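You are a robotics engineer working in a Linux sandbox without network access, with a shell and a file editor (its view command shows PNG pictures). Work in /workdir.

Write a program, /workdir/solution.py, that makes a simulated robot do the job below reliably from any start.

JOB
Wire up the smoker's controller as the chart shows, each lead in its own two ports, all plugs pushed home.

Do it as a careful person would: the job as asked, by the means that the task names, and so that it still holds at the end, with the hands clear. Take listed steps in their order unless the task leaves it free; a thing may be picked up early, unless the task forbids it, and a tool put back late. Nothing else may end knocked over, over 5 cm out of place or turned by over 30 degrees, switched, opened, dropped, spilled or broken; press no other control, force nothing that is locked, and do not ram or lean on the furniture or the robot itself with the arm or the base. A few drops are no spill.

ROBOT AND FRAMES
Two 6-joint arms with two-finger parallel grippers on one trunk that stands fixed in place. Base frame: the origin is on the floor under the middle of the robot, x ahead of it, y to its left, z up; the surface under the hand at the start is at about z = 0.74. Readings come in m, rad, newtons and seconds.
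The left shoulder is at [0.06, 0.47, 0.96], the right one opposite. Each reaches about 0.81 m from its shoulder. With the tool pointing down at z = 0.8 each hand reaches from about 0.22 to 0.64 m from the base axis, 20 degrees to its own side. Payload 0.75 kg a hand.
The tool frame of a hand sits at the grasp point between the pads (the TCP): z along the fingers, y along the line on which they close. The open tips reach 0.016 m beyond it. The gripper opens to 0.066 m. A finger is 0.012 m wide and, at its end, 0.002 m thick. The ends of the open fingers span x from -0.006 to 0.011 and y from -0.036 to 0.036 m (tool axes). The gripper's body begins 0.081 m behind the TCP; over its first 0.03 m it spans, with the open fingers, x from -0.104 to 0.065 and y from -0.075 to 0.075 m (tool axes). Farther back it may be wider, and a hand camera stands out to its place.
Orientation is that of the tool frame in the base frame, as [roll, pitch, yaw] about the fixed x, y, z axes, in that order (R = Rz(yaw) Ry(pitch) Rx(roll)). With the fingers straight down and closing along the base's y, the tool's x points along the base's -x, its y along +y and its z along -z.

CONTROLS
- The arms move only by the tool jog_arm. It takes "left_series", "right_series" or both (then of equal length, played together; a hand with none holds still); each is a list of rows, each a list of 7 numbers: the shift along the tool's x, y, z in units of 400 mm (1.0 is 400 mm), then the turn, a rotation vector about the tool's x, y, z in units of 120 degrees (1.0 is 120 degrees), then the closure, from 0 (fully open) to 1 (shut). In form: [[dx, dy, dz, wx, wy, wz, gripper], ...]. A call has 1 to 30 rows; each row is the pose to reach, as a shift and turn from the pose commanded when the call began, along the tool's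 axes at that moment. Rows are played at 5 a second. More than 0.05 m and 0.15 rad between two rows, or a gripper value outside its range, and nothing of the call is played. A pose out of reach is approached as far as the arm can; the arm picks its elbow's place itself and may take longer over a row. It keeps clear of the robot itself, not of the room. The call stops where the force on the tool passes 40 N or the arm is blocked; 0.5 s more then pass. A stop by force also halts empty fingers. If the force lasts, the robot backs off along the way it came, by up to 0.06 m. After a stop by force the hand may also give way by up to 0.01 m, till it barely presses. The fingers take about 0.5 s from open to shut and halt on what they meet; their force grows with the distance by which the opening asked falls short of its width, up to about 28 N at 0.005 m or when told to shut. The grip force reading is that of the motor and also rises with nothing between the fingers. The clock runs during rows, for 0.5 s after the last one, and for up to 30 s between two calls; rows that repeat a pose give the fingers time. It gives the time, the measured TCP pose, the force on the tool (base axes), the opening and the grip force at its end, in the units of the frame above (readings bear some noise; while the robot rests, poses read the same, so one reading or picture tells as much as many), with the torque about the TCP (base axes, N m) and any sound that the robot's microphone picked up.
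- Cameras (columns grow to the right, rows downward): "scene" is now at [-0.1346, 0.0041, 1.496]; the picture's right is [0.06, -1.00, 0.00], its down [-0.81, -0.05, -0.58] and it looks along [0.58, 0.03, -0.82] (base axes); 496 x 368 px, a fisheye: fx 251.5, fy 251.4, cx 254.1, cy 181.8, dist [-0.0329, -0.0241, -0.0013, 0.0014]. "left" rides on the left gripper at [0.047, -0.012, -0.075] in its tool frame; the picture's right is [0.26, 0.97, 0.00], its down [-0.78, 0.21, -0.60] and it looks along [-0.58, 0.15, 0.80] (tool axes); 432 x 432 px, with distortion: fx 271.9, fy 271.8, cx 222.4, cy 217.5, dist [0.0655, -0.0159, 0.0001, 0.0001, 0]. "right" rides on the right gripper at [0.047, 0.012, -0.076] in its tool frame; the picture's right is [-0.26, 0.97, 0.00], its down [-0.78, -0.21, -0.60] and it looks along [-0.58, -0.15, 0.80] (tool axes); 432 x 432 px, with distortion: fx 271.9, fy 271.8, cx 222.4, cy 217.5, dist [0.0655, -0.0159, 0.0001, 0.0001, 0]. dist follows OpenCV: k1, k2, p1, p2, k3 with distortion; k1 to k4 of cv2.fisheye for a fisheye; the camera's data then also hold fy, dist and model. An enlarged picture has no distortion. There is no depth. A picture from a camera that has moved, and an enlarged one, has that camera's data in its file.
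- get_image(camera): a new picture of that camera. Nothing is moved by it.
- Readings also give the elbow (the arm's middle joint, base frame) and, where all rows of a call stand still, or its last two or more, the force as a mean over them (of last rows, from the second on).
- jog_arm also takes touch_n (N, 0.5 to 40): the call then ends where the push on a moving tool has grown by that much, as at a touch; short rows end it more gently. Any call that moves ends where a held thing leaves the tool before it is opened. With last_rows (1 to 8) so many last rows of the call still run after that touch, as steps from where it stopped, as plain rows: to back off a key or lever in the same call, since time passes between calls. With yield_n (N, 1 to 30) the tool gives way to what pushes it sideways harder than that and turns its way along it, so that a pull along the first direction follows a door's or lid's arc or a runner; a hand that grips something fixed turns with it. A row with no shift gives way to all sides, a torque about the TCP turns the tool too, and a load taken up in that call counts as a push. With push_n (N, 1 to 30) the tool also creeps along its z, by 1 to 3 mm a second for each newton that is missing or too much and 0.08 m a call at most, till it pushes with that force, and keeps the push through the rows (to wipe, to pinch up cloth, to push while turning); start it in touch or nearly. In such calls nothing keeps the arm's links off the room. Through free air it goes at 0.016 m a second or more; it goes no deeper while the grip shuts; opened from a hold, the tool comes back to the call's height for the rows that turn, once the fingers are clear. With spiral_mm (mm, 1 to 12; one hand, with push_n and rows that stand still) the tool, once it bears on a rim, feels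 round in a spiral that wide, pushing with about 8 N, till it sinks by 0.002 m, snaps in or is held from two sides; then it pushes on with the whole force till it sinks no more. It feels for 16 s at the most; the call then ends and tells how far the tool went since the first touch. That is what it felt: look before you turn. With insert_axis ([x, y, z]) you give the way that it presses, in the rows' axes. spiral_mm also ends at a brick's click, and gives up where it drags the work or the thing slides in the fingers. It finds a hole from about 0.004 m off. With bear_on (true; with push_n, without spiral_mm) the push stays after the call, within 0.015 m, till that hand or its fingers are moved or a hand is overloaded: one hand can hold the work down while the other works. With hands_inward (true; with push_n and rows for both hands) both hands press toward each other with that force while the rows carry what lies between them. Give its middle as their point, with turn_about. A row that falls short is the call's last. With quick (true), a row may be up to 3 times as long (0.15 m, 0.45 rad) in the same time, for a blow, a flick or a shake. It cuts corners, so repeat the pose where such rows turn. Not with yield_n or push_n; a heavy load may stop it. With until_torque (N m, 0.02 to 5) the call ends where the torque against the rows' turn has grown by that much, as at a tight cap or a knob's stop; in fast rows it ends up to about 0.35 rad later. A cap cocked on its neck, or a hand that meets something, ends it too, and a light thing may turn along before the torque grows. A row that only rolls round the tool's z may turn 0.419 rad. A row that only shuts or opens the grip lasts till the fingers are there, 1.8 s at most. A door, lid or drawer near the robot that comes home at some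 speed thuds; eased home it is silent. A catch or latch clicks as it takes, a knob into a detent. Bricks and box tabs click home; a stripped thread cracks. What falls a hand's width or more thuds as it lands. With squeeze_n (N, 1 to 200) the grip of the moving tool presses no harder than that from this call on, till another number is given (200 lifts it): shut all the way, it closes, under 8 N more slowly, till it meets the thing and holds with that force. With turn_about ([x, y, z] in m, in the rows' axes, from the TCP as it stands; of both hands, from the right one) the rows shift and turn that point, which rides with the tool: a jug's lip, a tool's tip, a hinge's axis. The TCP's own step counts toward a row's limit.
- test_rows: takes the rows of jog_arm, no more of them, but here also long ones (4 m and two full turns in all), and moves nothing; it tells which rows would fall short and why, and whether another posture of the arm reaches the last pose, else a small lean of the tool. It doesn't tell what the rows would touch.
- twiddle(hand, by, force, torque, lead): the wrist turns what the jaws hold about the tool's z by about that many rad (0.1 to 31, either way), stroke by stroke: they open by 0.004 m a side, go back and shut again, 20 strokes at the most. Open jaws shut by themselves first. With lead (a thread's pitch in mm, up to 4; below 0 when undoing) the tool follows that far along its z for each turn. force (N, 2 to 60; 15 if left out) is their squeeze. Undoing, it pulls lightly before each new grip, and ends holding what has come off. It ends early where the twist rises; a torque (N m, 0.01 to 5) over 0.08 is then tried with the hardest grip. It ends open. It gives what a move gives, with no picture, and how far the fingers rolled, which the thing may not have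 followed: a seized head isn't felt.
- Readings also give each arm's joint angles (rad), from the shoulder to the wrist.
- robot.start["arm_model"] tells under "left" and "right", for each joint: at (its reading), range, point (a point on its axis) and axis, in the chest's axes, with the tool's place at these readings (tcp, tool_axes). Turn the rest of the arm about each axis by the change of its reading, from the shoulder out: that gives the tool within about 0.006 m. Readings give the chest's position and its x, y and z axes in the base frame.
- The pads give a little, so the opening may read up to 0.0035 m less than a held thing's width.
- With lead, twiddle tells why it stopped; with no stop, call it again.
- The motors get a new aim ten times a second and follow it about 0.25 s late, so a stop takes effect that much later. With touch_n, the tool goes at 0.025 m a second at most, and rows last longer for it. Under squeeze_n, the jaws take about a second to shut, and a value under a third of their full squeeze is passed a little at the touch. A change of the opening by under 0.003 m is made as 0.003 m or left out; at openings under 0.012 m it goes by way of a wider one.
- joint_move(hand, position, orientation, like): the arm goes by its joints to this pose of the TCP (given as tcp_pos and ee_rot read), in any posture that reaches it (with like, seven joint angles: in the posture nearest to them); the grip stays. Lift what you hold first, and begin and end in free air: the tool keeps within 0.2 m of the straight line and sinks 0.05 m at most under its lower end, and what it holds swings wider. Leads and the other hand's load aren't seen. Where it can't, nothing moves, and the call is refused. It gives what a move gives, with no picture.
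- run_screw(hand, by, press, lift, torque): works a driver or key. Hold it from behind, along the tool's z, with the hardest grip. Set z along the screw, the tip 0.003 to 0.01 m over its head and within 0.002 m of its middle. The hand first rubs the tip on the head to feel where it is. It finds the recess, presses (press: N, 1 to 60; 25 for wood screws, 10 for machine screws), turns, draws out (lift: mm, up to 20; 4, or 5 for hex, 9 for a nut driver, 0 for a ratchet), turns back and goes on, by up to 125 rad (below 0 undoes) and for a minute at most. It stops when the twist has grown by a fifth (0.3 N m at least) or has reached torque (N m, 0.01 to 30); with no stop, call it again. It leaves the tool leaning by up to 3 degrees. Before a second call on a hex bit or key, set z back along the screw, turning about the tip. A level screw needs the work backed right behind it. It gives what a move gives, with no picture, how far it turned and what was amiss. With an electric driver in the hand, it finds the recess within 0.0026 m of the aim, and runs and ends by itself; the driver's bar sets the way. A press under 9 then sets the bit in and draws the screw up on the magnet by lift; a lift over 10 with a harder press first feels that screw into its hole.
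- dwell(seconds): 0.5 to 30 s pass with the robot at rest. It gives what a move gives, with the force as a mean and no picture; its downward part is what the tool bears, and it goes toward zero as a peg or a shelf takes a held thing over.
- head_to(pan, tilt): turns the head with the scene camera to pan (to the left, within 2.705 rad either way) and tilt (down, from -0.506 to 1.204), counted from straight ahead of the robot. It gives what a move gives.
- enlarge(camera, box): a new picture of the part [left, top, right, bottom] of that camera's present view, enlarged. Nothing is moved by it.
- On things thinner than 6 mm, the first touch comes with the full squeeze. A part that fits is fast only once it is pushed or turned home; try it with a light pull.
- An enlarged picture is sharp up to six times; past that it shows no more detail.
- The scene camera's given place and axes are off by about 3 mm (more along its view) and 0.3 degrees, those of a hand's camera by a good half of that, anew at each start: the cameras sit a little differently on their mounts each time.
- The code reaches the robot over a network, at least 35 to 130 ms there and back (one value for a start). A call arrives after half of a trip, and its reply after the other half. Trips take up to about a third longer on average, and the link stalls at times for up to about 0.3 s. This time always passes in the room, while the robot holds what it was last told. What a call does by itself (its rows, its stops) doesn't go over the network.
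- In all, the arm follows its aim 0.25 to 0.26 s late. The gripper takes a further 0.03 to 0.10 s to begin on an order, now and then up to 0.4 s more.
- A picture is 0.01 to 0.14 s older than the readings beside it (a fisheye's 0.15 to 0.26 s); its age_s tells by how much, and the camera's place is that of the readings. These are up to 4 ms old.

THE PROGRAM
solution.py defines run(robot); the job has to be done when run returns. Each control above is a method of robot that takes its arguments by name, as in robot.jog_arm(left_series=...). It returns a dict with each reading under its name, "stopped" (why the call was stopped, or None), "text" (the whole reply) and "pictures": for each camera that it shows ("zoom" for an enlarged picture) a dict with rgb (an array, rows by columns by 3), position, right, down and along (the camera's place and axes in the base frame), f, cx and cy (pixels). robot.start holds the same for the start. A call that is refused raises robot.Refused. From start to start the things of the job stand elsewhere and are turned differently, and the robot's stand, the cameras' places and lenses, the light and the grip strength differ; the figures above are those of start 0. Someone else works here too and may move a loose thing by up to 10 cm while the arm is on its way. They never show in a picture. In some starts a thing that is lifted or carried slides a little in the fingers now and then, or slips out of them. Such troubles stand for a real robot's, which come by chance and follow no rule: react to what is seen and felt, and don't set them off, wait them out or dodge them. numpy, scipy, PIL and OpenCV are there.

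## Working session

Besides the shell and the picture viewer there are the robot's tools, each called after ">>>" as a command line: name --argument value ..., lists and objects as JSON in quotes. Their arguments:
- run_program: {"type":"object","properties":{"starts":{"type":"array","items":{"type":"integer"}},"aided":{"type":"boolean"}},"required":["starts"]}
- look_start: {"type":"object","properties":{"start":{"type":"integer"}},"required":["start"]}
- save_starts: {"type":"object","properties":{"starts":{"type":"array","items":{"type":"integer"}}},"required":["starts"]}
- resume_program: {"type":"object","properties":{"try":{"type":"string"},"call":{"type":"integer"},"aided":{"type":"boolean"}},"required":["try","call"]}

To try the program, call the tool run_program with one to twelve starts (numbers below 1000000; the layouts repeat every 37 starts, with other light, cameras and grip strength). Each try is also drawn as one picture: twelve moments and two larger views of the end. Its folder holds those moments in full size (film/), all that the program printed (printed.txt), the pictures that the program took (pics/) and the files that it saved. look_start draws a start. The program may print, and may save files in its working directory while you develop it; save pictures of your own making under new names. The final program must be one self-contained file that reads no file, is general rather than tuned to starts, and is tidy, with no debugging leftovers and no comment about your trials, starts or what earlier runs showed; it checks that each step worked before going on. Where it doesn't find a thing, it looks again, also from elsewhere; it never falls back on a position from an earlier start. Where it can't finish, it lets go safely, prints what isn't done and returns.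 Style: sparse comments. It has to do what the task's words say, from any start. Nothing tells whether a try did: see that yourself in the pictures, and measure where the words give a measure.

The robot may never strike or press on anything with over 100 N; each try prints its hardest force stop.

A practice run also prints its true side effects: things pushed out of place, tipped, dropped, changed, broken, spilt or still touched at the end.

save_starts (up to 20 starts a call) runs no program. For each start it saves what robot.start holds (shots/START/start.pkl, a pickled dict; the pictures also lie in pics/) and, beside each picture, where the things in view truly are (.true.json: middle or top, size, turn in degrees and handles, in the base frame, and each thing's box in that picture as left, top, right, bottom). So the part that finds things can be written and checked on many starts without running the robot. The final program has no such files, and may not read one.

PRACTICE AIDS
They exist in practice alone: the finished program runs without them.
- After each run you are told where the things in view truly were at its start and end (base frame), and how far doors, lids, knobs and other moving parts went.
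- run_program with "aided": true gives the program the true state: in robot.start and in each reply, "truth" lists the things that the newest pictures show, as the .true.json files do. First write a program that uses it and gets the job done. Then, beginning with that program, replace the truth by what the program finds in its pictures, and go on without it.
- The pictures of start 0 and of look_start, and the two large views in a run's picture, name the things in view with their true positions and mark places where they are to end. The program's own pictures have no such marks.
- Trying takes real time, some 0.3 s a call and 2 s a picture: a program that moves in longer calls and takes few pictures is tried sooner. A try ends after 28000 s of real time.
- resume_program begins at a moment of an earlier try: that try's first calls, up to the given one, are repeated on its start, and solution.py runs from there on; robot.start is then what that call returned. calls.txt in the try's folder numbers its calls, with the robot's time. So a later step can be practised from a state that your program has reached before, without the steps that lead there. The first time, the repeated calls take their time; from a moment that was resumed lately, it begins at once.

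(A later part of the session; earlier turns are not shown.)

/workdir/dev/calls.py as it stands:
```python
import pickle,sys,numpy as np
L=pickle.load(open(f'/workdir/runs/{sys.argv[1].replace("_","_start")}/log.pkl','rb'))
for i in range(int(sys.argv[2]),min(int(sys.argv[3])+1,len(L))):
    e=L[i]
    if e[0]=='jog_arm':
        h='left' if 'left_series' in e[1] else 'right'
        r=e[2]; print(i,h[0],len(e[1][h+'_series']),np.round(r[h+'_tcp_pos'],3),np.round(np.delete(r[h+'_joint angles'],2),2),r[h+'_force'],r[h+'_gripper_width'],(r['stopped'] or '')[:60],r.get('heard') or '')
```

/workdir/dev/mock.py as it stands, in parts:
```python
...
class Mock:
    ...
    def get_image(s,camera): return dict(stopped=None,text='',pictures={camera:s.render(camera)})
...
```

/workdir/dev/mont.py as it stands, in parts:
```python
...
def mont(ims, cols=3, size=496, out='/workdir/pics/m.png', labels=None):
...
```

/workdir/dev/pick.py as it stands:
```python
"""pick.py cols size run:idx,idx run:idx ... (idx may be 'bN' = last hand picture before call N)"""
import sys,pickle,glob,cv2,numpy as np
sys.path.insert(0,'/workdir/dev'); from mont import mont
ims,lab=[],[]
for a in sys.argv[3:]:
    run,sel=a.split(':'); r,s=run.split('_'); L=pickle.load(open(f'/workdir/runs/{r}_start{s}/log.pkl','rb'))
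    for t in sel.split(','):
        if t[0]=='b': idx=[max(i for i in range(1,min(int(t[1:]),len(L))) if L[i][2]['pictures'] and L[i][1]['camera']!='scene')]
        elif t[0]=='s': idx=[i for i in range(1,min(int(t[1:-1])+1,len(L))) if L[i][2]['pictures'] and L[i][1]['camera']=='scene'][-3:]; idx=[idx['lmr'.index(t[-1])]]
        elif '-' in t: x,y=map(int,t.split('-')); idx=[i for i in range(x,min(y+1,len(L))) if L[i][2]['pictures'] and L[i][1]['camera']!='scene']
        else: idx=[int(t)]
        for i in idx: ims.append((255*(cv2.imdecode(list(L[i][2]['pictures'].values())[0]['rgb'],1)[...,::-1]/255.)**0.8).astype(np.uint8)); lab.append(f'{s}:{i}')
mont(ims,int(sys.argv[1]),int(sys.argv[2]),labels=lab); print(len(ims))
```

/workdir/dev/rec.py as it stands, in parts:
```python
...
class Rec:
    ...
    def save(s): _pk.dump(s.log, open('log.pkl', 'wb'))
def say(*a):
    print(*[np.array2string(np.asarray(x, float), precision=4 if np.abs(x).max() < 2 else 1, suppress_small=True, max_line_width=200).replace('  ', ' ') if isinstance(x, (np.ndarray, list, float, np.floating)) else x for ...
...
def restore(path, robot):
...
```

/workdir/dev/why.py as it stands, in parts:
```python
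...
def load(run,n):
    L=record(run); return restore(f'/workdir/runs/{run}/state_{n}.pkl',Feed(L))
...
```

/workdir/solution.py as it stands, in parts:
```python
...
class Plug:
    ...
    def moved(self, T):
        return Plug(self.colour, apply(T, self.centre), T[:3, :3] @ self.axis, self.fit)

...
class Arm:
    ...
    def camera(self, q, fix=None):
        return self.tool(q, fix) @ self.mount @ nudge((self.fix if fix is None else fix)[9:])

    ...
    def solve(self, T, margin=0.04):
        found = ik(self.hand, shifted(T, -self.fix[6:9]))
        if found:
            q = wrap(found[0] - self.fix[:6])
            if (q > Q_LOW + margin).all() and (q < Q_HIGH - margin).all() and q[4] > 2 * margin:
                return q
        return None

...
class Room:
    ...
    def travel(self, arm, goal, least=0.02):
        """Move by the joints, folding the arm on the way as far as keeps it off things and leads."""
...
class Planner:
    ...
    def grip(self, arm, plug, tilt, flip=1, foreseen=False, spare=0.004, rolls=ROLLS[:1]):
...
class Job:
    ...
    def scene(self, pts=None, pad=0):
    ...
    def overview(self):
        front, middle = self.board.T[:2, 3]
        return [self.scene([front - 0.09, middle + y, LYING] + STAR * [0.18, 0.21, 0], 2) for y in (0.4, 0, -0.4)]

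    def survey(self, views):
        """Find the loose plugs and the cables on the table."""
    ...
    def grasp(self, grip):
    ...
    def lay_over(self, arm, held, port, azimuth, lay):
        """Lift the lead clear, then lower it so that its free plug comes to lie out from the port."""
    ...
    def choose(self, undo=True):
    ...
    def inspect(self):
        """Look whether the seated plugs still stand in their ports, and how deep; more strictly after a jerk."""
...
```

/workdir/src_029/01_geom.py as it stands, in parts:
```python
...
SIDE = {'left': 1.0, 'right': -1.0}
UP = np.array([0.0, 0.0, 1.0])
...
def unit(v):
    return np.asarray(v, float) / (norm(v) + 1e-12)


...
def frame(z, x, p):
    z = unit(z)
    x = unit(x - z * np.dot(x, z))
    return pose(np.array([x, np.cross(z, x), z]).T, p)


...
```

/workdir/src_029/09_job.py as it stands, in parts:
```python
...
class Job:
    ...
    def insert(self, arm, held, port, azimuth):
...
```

```bash
cd /workdir; python3 dev/calls.py 030_50 62 84; echo; python3 dev/calls.py 030_60 275 295; echo; python3 dev/calls.py 030_56 535 556; ls runs/030_start50 runs/030_start50/film; head -20 runs/030_start50/calls.txt
```

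```text
64 l 14 [0.313 0.394 0.844] [ 0.7   0.34  2.16 -0.58  1.29 -0.48] [1.4, -1.8, 5.0] 0.066  
65 l 3 [0.312 0.394 0.843] [ 0.71  0.34  2.16 -0.58  1.29 -0.48] [1.4, -1.4, 5.1] 0.04  
67 l 4 [0.31  0.395 0.795] [ 0.69  0.45  2.18 -0.59  1.13 -0.44] [1.6, -3.1, 3.6] 0.034  
69 l 3 [0.313 0.395 0.775] [ 0.68  0.52  2.16 -0.61  1.09 -0.4 ] [-7.1, 4.2, 5.4] 0.034  
71 l 1 [0.312 0.394 0.774] [ 0.68  0.51  2.17 -0.61  1.08 -0.41] [6.1, -6.3, -8.0] 0.034  
72 l 1 [0.31  0.396 0.772] [ 0.68  0.52  2.18 -0.61  1.08 -0.4 ] [3.0, -0.4, 3.4] 0.034  
73 l 3 [0.311 0.394 0.764] [ 0.69  0.55  2.17 -0.62  1.06 -0.38] [-8.0, 4.9, 9.9] 0.0336  
74 l 1 [0.312 0.394 0.766] [ 0.69  0.54  2.17 -0.62  1.06 -0.38] [5.7, -6.2, -7.7] 0.034  
75 l 4 [0.311 0.393 0.767] [ 0.69  0.54  2.17 -0.62  1.06 -0.39] [4.1, -3.9, -2.6] 0.0136  
76 l 4 [0.318 0.393 0.818] [ 0.68  0.38  2.17 -0.58  1.18 -0.48] [-1.1, 0.8, -7.3] 0.0136  
78 l 30 [0.314 0.414 1.07 ] [ 0.36 -0.71  2.25 -0.22  1.03  0.59] [4.7, -3.3, 3.7] 0.0136  
79 l 22 [0.319 0.431 1.075] [ 0.8  -0.87  2.68 -1.42  0.94  2.09] [6.0, -5.3, 3.4] 0.0136  
80 l 23 [0.431 0.306 0.854] [ 0.81  0.35  2.27 -1.61  0.88  2.42] [-5.4, 6.0, 3.7] 0.0136  thud, thud
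83 l 4 [0.447 0.306 0.834] [ 0.77  0.44  2.25 -1.74  0.88  2.54] [-2.1, 2.2, 4.0] 0.0136  
84 l 1 [0.462 0.308 0.834] [ 0.74  0.46  2.21 -1.74  0.87  2.5 ] [-6.1, 4.9, 4.3] 0.0136  

278 l 17 [0.314 0.356 0.836] [ 0.77  0.33  2.13 -0.54  1.22 -0.51] [0.7, -1.7, 4.0] 0.0237  
279 l 3 [0.313 0.357 0.835] [ 0.77  0.33  2.13 -0.54  1.22 -0.51] [-0.8, 1.9, -0.4] 0.0397  
281 l 4 [0.312 0.355 0.778] [ 0.76  0.51  2.1  -0.53  1.1  -0.43] [-6.6, 5.0, 5.5] 0.0336  
283 l 1 [0.31  0.357 0.762] [ 0.75  0.55  2.11 -0.54  1.04 -0.39] [2.6, -4.1, 4.9] 0.0336  
285 l 3 [0.312 0.356 0.752] [ 0.75  0.59  2.1  -0.55  1.04 -0.39] [-6.2, 5.0, 5.5] 0.0336  
286 l 4 [0.313 0.356 0.751] [ 0.76  0.59  2.1  -0.56  1.03 -0.38] [-1.8, 1.7, 6.6] 0.0136  
287 l 4 [0.306 0.355 0.803] [ 0.78  0.42  2.14 -0.52  1.14 -0.43] [7.4, -6.5, -8.1] 0.0136  
289 l 30 [0.34  0.404 1.069] [ 0.16 -0.62  2.22  0.12  0.94  0.44] [0.0, 0.1, 5.9] 0.0136  
290 l 21 [0.329 0.4   1.072] [ 0.55 -0.9   2.66 -1.18  0.46  1.78] [4.6, -6.8, 5.8] 0.0136  
291 l 25 [0.41  0.26  0.843] [ 0.87  0.32  2.29 -1.63  0.71  2.41] [-4.8, 7.1, 4.8] 0.0136  thud, thud
294 l 4 [0.42  0.262 0.821] [ 0.85  0.42  2.28 -1.78  0.76  2.59] [-5.1, 5.2, 5.8] 0.0136  
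295 l 1 [0.437 0.264 0.818] [ 0.81  0.45  2.24 -1.8   0.75  2.58] [-6.7, 5.6, 5.0] 0.0136  

535 r 22 [ 0.426 -0.034  0.834] [ 0.95  0.81  1.09 -0.24  1.12  2.57] [-10.3, -14.1, 2.2] 0.0238  
536 r 3 [ 0.426 -0.034  0.833] [ 0.95  0.81  1.09 -0.24  1.12  2.57] [-2.2, -2.8, -1.1] 0.0396  
538 r 4 [ 0.443 -0.034  0.788] [ 0.91  0.9   1.09 -0.22  1.    2.52] [-11.0, -14.1, 3.1] 0.0224  
540 r 1 [ 0.45  -0.036  0.771] [ 0.9   0.92  1.09 -0.21  0.95  2.51] [1.5, 2.6, 4.6] 0.0224  
542 r 4 [ 0.452 -0.035  0.759] [ 0.9   0.95  1.08 -0.22  0.93  2.52] [-11.4, -13.3, 5.2] 0.0224  
543 r 4 [ 0.453 -0.035  0.759] [ 0.9   0.95  1.08 -0.22  0.93  2.52] [-9.1, -10.0, 4.1] 0.0135  
544 r 4 [ 0.438 -0.034  0.806] [ 0.92  0.83  1.14 -0.22  0.99  2.53] [11.8, 15.1, -6.6] 0.0135  
546 r 30 [0.374 0.078 1.085] [ 1.06  0.61  0.73 -0.04  1.16 -0.22] [-11.0, -21.0, -10.7] 0.0135  
547 r 30 [ 0.373 -0.013  0.852] [ 0.97  0.76  1.11 -0.01  1.18 -0.67] [0.5, 1.9, 3.4] 0.0135  
548 r 5 [ 0.374 -0.049  0.802] [ 0.93  0.81  1.18 -0.01  1.18 -0.67] [1.7, 1.8, 3.0] 0.0135  
549 r 6 [ 0.374 -0.05   0.76 ] [ 0.93  0.88  1.19 -0.01  1.1  -0.67] [-2.0, -1.3, 5.8] 0.0135  
550 r 3 [ 0.374 -0.05   0.76 ] [ 0.93  0.88  1.19 -0.01  1.1  -0.67] [-3.9, -6.4, 0.4] 0.0297  
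551 r 8 [ 0.375 -0.044  0.866] [ 0.94  0.74  1.09 -0.01  1.35 -0.66] [0.0, 0.8, -8.1] 0.0297  
552 r 20 [ 0.299 -0.54   1.042] [-0.3  -0.36  2.    0.02  1.5  -0.34] [9.8, -2.3, 2.0] 0.0297  thud, thud, thud
runs/030_start50:
calls.txt
film
film.png
log.pkl
pics
printed.txt
solution.py
state_129.pkl
state_167.pkl
state_205.pkl
state_247.pkl
state_304.pkl
state_331.pkl
state_376.pkl
state_398.pkl
state_480.pkl
state_515.pkl
state_551.pkl
state_60.pkl
state_96.pkl

runs/030_start50/film:
00_0s.png
01_29s.png
02_54s.png
03_94s.png
04_141s.png
05_185s.png
06_266s.png
07_334s.png
08_465s.png
09_642s.png
10_716s.png
11_799s.png
1 3.3 s jog_arm
2 6.8 s jog_arm
3 8.2 s head_to
4 9.3 s dwell
5 9.4 s get_image
6 9.7 s enlarge
7 9.8 s enlarge
8 9.9 s enlarge
9 11.7 s head_to
10 12.8 s dwell
11 12.9 s get_image
12 13.0 s enlarge
13 13.1 s enlarge
14 14.3 s head_to
15 15.3 s dwell
16 15.4 s get_image
17 20.7 s jog_arm
18 21.4 s jog_arm
19 21.5 s get_image
20 24.3 s jog_arm
```

```bash
cd /workdir; grep -n -m12 -E "survey|MOVE|options|lay|in hand" runs/030_start50/printed.txt; grep -n -B3 -A8 "MOVE 2[67]" runs/030_start60/printed.txt | cut -c1-330;  grep -n -B3 -A12 "MOVE 53" runs/030_start56/printed.txt | cut -c1-330
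```

```text
6:survey red0:0.290/0.399/96/0.95,0.323/0.066/-84/0.95 ora0:0.390/-0.350/-84/0.88,0.348/-0.023/96/0.81 yel0:0.446/0.438/78/0.91 gre0:0.249/-0.368/-84/0.95,0.218/-0.035/90/0.87 blu0:0.254/-0.026/96/0.95,0.303/-0.358/-84/0.94 pur0:0.238/0.082/-84/0.95,0.219/0.416/90/0.75
7:options red:2.0 ora:3.0 yel:7.3 gre:3.5 blu:2.2 pur:7.1
8:MOVE 63 left red [0.2896 0.399 ] port 0 [ 40.  0. 20. -40.] 1 
13: in hand 7 0.6625 [ 1.9 1.2 15.2] [ 0.2 36.7] 0.0136
14: lay 45 30 0 0.17 36 11
15: in hand 1 0.6375 [ 2.2 1.1 14.9] [-0.3 34.9] 0.0136
18: in hand 1 0.5938 [ 2.1 1.2 15.1] [ 0.1 35.9] 0.0136
26:survey red1:0.276/0.403/180/0.95 ora0:0.391/-0.351/-84/0.88,0.348/-0.020/96/0.88 yel1:0.446/0.438/78/0.91 gre0:0.249/-0.368/-84/0.95,0.218/-0.035/90/0.87 blu0:0.254/-0.026/96/0.95,0.303/-0.358/-84/0.94
27:options red:-8.8 ora:1.7 yel:10.2 gre:3.5 blu:2.2
28:MOVE 100 left red [0.2756 0.403 ] port 7 [32. 0. 0. 0.] 1 
33: in hand 7 0.6062 [ 4.6 1. 14. ] [ 0.4 32.4] 0.0136
35: in hand 1 0.7125 [ 4.5 1.2 14.5] [-0. 31.6] 0.0136
128-inspect 11:0.66/0.2 10:0.71/-0.9 8:0.86/-0.2 4:0.69/-0.2 5:0.78/0.0 3:0.81/-0.6
129-survey red0:0.313/0.368/90/0.95,0.328/0.035/-90/0.94 ora0:0.472/-0.469/-78/0.92,0.412/-0.139/102/0.90 pur0:0.258/0.072/-84/0.95,0.238/0.405/90/0.94
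130-options red:2.2 ora:4.3 pur:4.2
131:MOVE 277 left red [0.3129 0.368 ] port 0 [ 40.  0. 10. -50.] 1 
132- sight 3 0.875 [0.3105 0.3661 0.7479] [-0.0413 0.9991 0.0058]
133- sight 3 0.875 [0.3108 0.3662 0.7477] [-0.0462 0.9988 -0.014 ]
134- sight 3 0.8875 [0.3102 0.3658 0.7481] [-0.0411 0.9992 0.0021]
135- down [40. 0. 0.] 0.034 [0.5651 0.4359 0.2015] [-6.2 5.  5.5]
136- in hand 7 0.5312 [ 3.6 0.9 12. ] [ 0.2 38.6] 0.0136
137- lay 45 30 0 0.17 38 12
138- in hand 1 0.5813 [ 4.2 0.7 11.1] [ 0.4 35. ] 0.0136
139- ring 0.9652 [-0.6293 0.3368 -1.2209]
275-inspect 0:0.74/1.9 2:0.72/-0.1 11:0.82/-0.0 10:0.81/-1.0 7:0.70/-0.1 8:0.86/-0.3 9:0.76/-0.3 4:0.81/-0.1 5:0.64/0.9 3:0.81/-0.4
276-survey ora0:0.457/-0.028/90/0.90,0.468/-0.362/-84/0.84
277-options ora:6.0
278:MOVE 534 right orange [ 0.4568 -0.028 ] port None [0. 0. 0. 0.] 1 ROLL
279- sight 2 0.8375 [ 0.4556 -0.028  0.748 ] [-0.0303 0.9994 0.0156]
280- sight 3 0.825 [ 0.4553 -0.0277 0.7489] [-0.0323 0.999  0.0307]
281- sight 2 0.825 [ 0.4554 -0.0277 0.7491] [-0.0319 0.999  0.0321]
282- down [ 0.  0. -15.] 0.023 [-0.1727 0.1645 -1.3325] [-11.4 -13.3  5.2]
283- in hand 1 0.6687 [ 3.8 -0.4 11.3] [-0.6312 1.7001] 0.0135
284- set down 0.4702 [ 0.3752 -0.05  0.7475] [ 0.011 -0.9999 -0.  ]
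285-MARK 552 t 815
286-inspect 0:0.76/2.0 2:0.71/-0.1 11:0.83/0.0 10:0.78/-0.9 7:0.70/-0.2 8:0.86/-0.4 9:0.79/-0.4 4:0.81/-0.1 5:0.64/0.9 3:0.81/-0.4
287-survey
288-MOVE 558 left red [0.5052 0.2707] port 0 [40. 0. 0. 0.] 1 UNPLUG
289- stands 0.8 [-0.4 -0.  3.5]
290- stands 0.7688 [-0.4 -0.3 3.4]
```

```bash
cd /workdir; python3 dev/pick.py 4 400 030_56:s533m,s533r,537,545,s557m,s557r,s557l 030_50:s62l,s62m,77,81,s99l; ls runs/030_start56/film runs/030_start60/film; sed -n '78,82p' runs/030_start50/calls.txt;  sed -n '544,553p' runs/030_start56/calls.txt; sed -n '288,292p' runs/030_start60/calls.txt
```

```text
12
runs/030_start56/film:
00_0s.png
01_29s.png
02_79s.png
03_123s.png
04_181s.png
05_309s.png
06_436s.png
07_672s.png
08_788s.png
09_920s.png
10_1139s.png
11_1310s.png

runs/030_start60/film:
00_0s.png
01_14s.png
02_53s.png
03_81s.png
04_117s.png
05_163s.png
06_209s.png
07_295s.png
08_368s.png
09_460s.png
10_641s.png
11_684s.png
78 113.5 s jog_arm
79 118.5 s jog_arm
80 123.7 s jog_arm
81 123.8 s enlarge
82 124.0 s enlarge
544 789.0 s jog_arm
545 789.1 s enlarge
546 796.4 s jog_arm
547 803.0 s jog_arm
548 804.7 s jog_arm
549 806.5 s jog_arm
550 808.3 s jog_arm
551 810.6 s jog_arm
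552 815.3 s jog_arm
553 815.4 s enlarge
288 395.8 s enlarge
289 403.3 s jog_arm
290 408.1 s jog_arm
291 413.7 s jog_arm
292 413.8 s enlarge
```

View /workdir/pics/m.png

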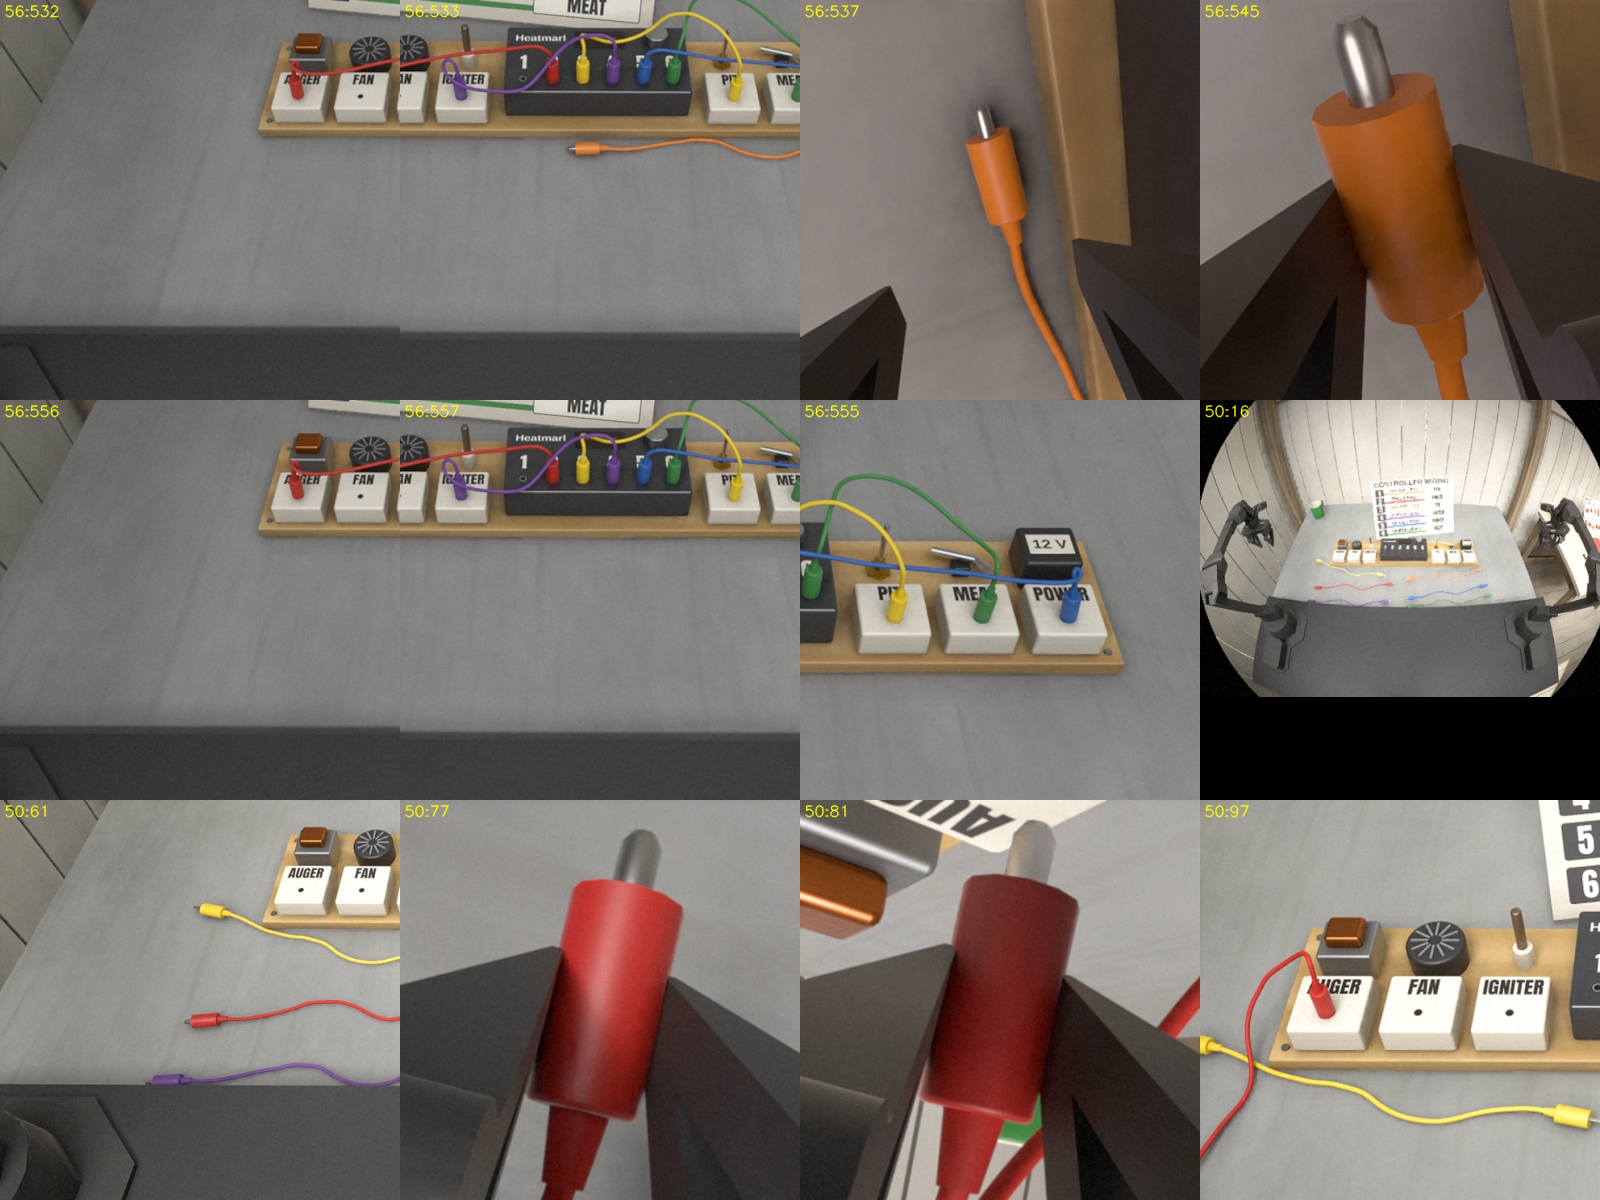

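```bash
cd /workdir; ls runs/026_start19/film runs/029_start19/film; head -3 runs/029_start19/calls.txt; tail -2 runs/029_start19/calls.txt; cat dev/why.py; cat dev/virt.py | head -60
```

```text
runs/026_start19/film:
00_0s.png
01_29s.png
02_70s.png
03_94s.png
04_144s.png
05_181s.png
06_256s.png
07_318s.png
08_437s.png
09_548s.png
10_720s.png
11_782s.png

runs/029_start19/film:
00_637s.png
01_672s.png
02_708s.png
03_708s.png
04_746s.png
05_787s.png
06_829s.png
07_877s.png
08_927s.png
09_927s.png
10_977s.png
11_997s.png
1 4.0 s jog_arm
2 7.1 s jog_arm
3 8.3 s head_to
662 996.3 s enlarge
663 997.2 s enlarge
import sys
exec(open('/workdir/dev/load.py').read())
def load(run,n):
    L=record(run); return restore(f'/workdir/runs/{run}/state_{n}.pkl',Feed(L))
def table(job,plug,tilts=(40,20,0,-20,-35),yaws=(0,15,-15,30,-30,45,-45),op=0.024):
    P=Planner(job)
    print('plug local',job.board.local(plug.centre))
    for arm in P.arms:
        for flip in (1,-1):
            for t in tilts:
                row=[]
                for y in yaws:
                    T=grip_pose(plug,rad(t),rad(y),flip)
                    s=strain(arm,T)+strain(arm,shifted(T,UP*0.08))
                    opening = 2 * (RADIUS / np.cos(rad(y)) + 0.005 * abs(np.tan(rad(y))) + 0.004)
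                    b,f=job.room.clearance(arm.hand,T,opening)
                    row.append('     --      ' if s>=NEVER else f'{s:4.1f}/{b*1000:3.0f}/{f*1000:3.0f} ')
                if any('/' in r for r in row): print(arm.hand[0],f'{flip:2d} {t:3d}',*row)
if __name__=='__main__':
    job=load('025_start19',445); job.strands={}
    for p in (Plug('orange',[0.455,-0.034,LYING],heading(rad(90)),0.9),Plug('orange',[0.466,-0.367,LYING],heading(rad(-84)),0.9)): table(job,p)
    job=load('025_start20',427); job.strands={}
    for p in (Plug('red',[0.204,0.297,LYING],heading(rad(90)),0.9),Plug('red',[0.204,-0.033,LYING],heading(rad(-90)),0.9)): table(job,p)
"""planner and paths only: perception and contact are stubbed"""
exec(open('/workdir/dev/load.py').read())
import os
WIR={'orange': [1, 6], 'red': [0, 7], 'yellow': [3, 8], 'purple': [2, 9], 'blue': [5, 10], 'green': [4, 11]}
if not os.path.exists('/workdir/dev/layouts.pkl'):
    out=[]
    for s in range(12):
        job,L=replay_board('013_start0'); b,V,_=old_board(s); job.board=b; job.room=Room(b); job.wiring=WIR; job.white=V[0].white
        it=iter([V[0],V[5],V[6]]); job.scene=lambda *a: next(it); job.survey(); print(s,b.pins[:6])
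        out.append((b.T,{c:[(p.centre,p.axis,p.fit) for p in v] for c,v in job.loose.items()},job.strands,job.covered))
    pickle.dump(out,open('/workdir/dev/layouts.pkl','wb'))
import copy
BASE,L=replay_board('013_start0'); BASE.robot=None
for a in BASE.arms.values(): a.robot=None
quiet=len(sys.argv)>2
_say=say
def say(*a):
    if a[0] in(' lay',' bring',' set down') or (not quiet and a[0]!='MOVE'): print(' ',*a[:(2 if a[0]==' set down' else 6)],end='')
def mark(j): pass
def follow(s,path,step=0.04,free=True,hold=0): s.q=np.array(path[-1])
Arm.follow=follow; Arm.play=lambda s,*a,**k: None
def fingers(s,w,rows=3): s.closure=1-w/SPAN; s.width=max(w,0.0137)
Arm.fingers=fingers
rng=np.random.default_rng(0)
class V(Job):
    def survey(s,v): pass
    def overview(s): pass
    def inspect(s): pass
    def sight(s,arm,plug,spread): return Plug(plug.colour,plug.centre,plug.axis,1)
    def in_hand(s,arm,held): return held
    def insert(s,arm,held,port,az): arm.line(upright(held,az,s.board.ports[port])); s.trail=[]; arm.fingers(RELEASE); s.room.seated[port]=held.colour
    def perform(s,m):
        c=m.grip.plug.colour
        print(f"\n{c:6s} {m.grip.arm.hand[0]} cost {m.cost:.1f} grip {m.grip.cost:.1f} port {m.port}",np.round(np.degrees([m.grip.tilt,m.grip.yaw,m.azimuth or 0,(m.lay or np.pi)-np.pi])),m.grip.flip,end='')
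        s.robot.n=0; Job.perform(s,m); s.strands[c]=np.zeros((0,3)); s.covered={k:0 for k in s.covered}
        if m.port is None: s.loose[c]=[gripped(c,m.grip.tilt,m.grip.flip).moved(m.grip.arm.T)]
        elif m.lay is not None: s.loose[c]=[Plug(c,(s.board.ports[m.port]+heading(m.lay+rng.normal()*0.2)*rng.uniform(.11,.22))*[1,1,0]+UP*LYING,heading(m.lay+rng.normal()*0.4),1)]
for k,(T,loose,strands,covered) in enumerate(pickle.load(open('/workdir/dev/layouts.pkl','rb'))):
    if str(k) not in sys.argv[1].split(',') and sys.argv[1]!='all': continue
    job=copy.deepcopy(BASE); job.robot=Feed(L); job.__class__=V; job.board.T=T; job.wiring=WIR; t0=time.time()
    job.rank(); job.loose={c:[Plug(c,*p) for p in v] for c,v in loose.items()}; job.strands=strands; job.covered=covered
    print('\n== layout',k,T[:2,3],end='')
    try: job.wire()
    except Trouble as t: print('\nGAVE UP',t)
    print(f' {time.time()-t0:.0f}s',end='')
```

View /workdir/runs/030_start50/film.png

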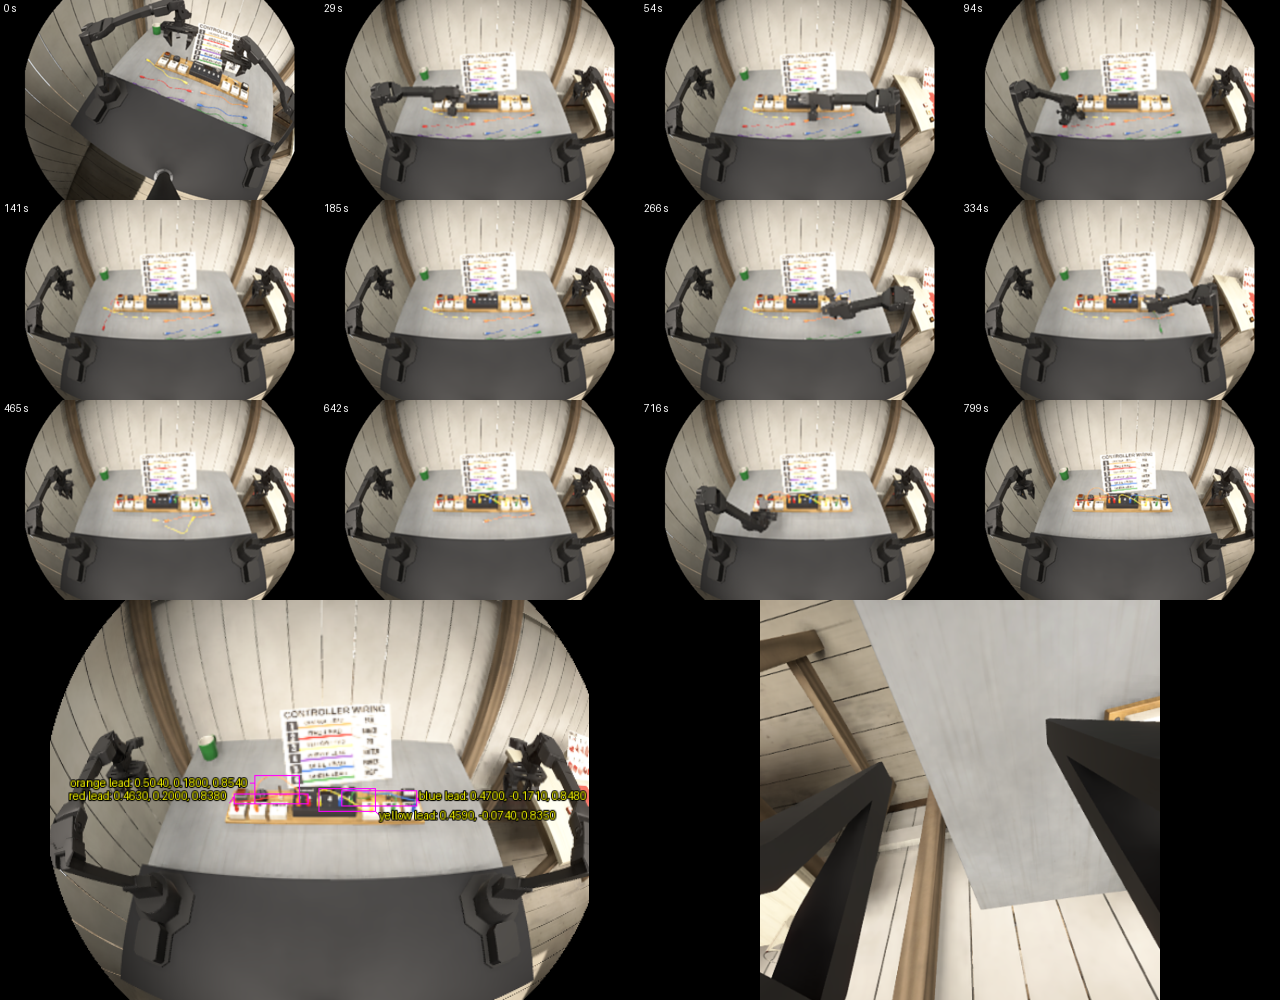

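```bash
cd /workdir; cat > dev/watch.py <<'E'

RESUME = ('030_start50', 60)
WATCH = []
def watch(arm):
    for f in WATCH: f()
def run(robot):
    rec = Rec(robot); rec.n0 = RESUME[1]
    job = restore(f'/workdir/runs/{RESUME[0]}/state_{RESUME[1]}.pkl', rec)
    try:
        job.inspect(); job.survey(job.overview()); move = job.choose()
        arm = move.grip.arm; other = [a for a in job.arms.values() if a is not arm][0]; s = SIDE[arm.hand]
        held = job.grasp(move.grip)
        for y, z, el in product((-0.15, -0.2, -0.25), (0.93, 0.97, 1.02), (0.3, 0.15, 0)):
            q = other.solve(frame(unit([0.1, s, el]), UP, np.array([0.3, y * s, z])))
            if q is not None: break
        print(y, z, el, q)
        job.room.travel(other, q)
        def pics():
            other.lens.T = other.camera(other.q)
            rec.get_image(camera=other.hand)
            job.scene(np.array([[0.15, 0.6 * s, 0.74], [0.5, 0, 0.74], [0.4, 0.5 * s, 1.05]]), 2)
            p = held.moved(arm.T); say('watch', rec.n, p.centre, p.axis, arm.heard)
        pics(); WATCH.append(pics)
        job.lay_over(arm, held, move.port, move.azimuth, move.lay)
    except Trouble as t:
        print('GAVE UP', t)
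    finally:
        rec.save()
        print('\n' * 2100)
E
cat > dev/wbuild.sh <<'E'
#!/bin/bash
cd /workdir; cat src/0*.py dev/rec.py "$@" | sed -e 's/range(0, len(rows), 30)/range(0, len(rows), 30 - 25 * len(WATCH))/; s/rows\[i:i + 30\]/rows[i:i + 30 - 25 * len(WATCH)]/; s/^\(            \)if reply\[.stopped.\] or .out of reach/\1watch(self)\n&/' > solution.py; python3 -m py_compile solution.py && echo built
E
chmod +x dev/wbuild.sh; dev/wbuild.sh dev/watch.py; grep -n "WATCH\|watch(self" solution.py; grep -n "def frame" -A6 src/01_geom.py
```

```text
built
795:        for i in range(0, len(rows), 30 - 25 * len(WATCH)):
796:            steps = [inv(self.order) @ T for T in rows[i:i + 30 - 25 * len(WATCH)]]
805:            self.order = rows[i:i + 30 - 25 * len(WATCH)][-1]
806:            watch(self)
1979:WATCH = []
1981:    for f in WATCH: f()
1999:        pics(); WATCH.append(pics)
95:def frame(z, x, p):
96-    z = unit(z)
97-    x = unit(x - z * np.dot(x, z))
98-    return pose(np.array([x, np.cross(z, x), z]).T, p)
99-
100-
101-def grid(x0, x1, y0, y1, step, z):
```

>>> resume_program --try "030_start50" --call 60

```text
start 50: the program ran to its end; ended at 134 s after 66 calls; force stops 0; side effects: wc red lead a is still touched; picture: runs/031_start50/film.png
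truly, at the start (base frame, m): red lead middle [0.31, 0.234, 0.743]; red plug middle [0.293, 0.399, 0.747], turned 10.0 degrees; red plug middle [0.327, 0.07, 0.747], turned 13.0 degrees; orange lead middle [0.374, -0.18, 0.743]; orange plug middle [0.353, -0.016, 0.747], turned 17.0 degrees; orange plug middle [0.396, -0.344, 0.747], turned 11.0 degrees; purple lead middle [0.231, 0.251, 0.743]; purple plug middle [0.22, 0.416, 0.747], turned 14.0 degrees; purple plug middle [0.242, 0.086, 0.747], turned 7.0 degrees; yellow lead middle [0.4, 0.278, 0.743]; yellow plug middle [0.376, 0.113, 0.747], turned -10.0 degrees; green lead middle [0.239, -0.196, 0.743]; green plug middle [0.255, -0.363, 0.747], turned 13.0 degrees; blue lead middle [0.284, -0.186, 0.743]; blue plug middle [0.308, -0.35, 0.747], turned 163.0 degrees; wiring chart middle [0.72, -0.042, 0.873], turned -81.0 degrees
truly, at the end (base frame, m): red lead middle [0.408, 0.385, 0.792]; red plug middle [0.424, 0.318, 0.83], turned 27.0 degrees; red plug middle [0.29, 0.452, 0.748], turned 78.0 degrees; orange lead middle [0.374, -0.18, 0.743]; orange plug middle [0.353, -0.016, 0.747], turned 17.0 degrees; purple lead middle [0.231, 0.251, 0.743]; purple plug middle [0.22, 0.416, 0.747], turned 149.0 degrees; purple plug middle [0.242, 0.086, 0.747], turned 6.0 degrees; yellow lead middle [0.4, 0.278, 0.743]; yellow plug middle [0.448, 0.441, 0.747], turned -10.0 degrees; yellow plug middle [0.376, 0.113, 0.747], turned -10.0 degrees; green lead middle [0.239, -0.196, 0.743]; green plug middle [0.222, -0.029, 0.747], turned 10.0 degrees; blue lead middle [0.284, -0.186, 0.743]; blue plug middle [0.259, -0.023, 0.747], turned 11.0 degrees; wiring chart middle [0.72, -0.042, 0.873], turned -81.0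 degrees
3157 0.4277 1.061 ] [ 0.359 -0.3257 -0.8746] 
watch 111 [0.3151 0.428 1.0613] [ 0.39  -0.3332 -0.8584] 
watch 114 [0.328 0.4177 1.0016] [ 0.2437 -0.1833 -0.9524] 
watch 117 [0.3495 0.3984 0.9458] [ 0.1057 -0.0577 -0.9927] 
watch 120 [0.377 0.3756 0.8947] [ 0.0254 0.0015 -0.9997] 
watch 123 [0.4043 0.3366 0.8568] [-0.0034 0.0153 -0.9999] 
watch 126 [0.4197 0.3155 0.8322] [-0.0088 0.0159 -0.9998]
```

```bash
cd /workdir; grep watch runs/031_start50/printed.txt; cat > dev/wview.py <<'E'
import sys,pickle,cv2,numpy as np
sys.path.insert(0,'/workdir/dev'); from mont import mont
L=pickle.load(open(f'/workdir/runs/{sys.argv[1].replace("_","_start")}/log.pkl','rb'))
idx=[i for i in range(1,len(L)) if L[i][0]=='get_image']
off=int(sys.argv[2]); a,b=int(sys.argv[3]),int(sys.argv[4])
ims=[(255*(cv2.imdecode(list(L[i+off][2]['pictures'].values())[0]['rgb'],1)[...,::-1]/255.)**0.8).astype(np.uint8) for i in idx[a:b]]
mont(ims,int(sys.argv[5]),int(sys.argv[6]),labels=[str(k) for k in range(a,b)]); print(len(idx))
E
python3 dev/wview.py 031_50 0 0 20 5 400
```

```text
watch 78 [0.3021 0.3967 0.7994] [-0.1061 0.9943 -0.0096] 
watch 81 [0.3023 0.3856 0.8632] [-0.2313 0.9461 -0.2269] 
watch 84 [0.3023 0.3754 0.9274] [-0.2856 0.8273 -0.4837] 
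watch 87 [0.3033 0.3647 0.9912] [-0.2713 0.6384 -0.7203] 
watch 90 [0.305 0.3549 1.0782] [-0.2096 0.2626 -0.9419] 
watch 93 [0.3085 0.383 1.0713] [-0.2913 -0.0145 -0.9565] 
watch 96 [0.3123 0.4098 1.0644] [-0.2714 -0.2993 -0.9147] 
watch 99 [0.3143 0.4262 1.0604] [-0.1709 -0.4271 -0.8879] 
watch 102 [0.3151 0.4275 1.06 ] [-0.0188 -0.3508 -0.9362] 
watch 105 [0.3152 0.4274 1.0602] [ 0.174 -0.3164 -0.9326] 
watch 108 [0.3157 0.4277 1.061 ] [ 0.359 -0.3257 -0.8746] 
watch 111 [0.3151 0.428 1.0613] [ 0.39  -0.3332 -0.8584] 
watch 114 [0.328 0.4177 1.0016] [ 0.2437 -0.1833 -0.9524] 
watch 117 [0.3495 0.3984 0.9458] [ 0.1057 -0.0577 -0.9927] 
watch 120 [0.377 0.3756 0.8947] [ 0.0254 0.0015 -0.9997] 
watch 123 [0.4043 0.3366 0.8568] [-0.0034 0.0153 -0.9999] 
watch 126 [0.4197 0.3155 0.8322] [-0.0088 0.0159 -0.9998] 
17
```

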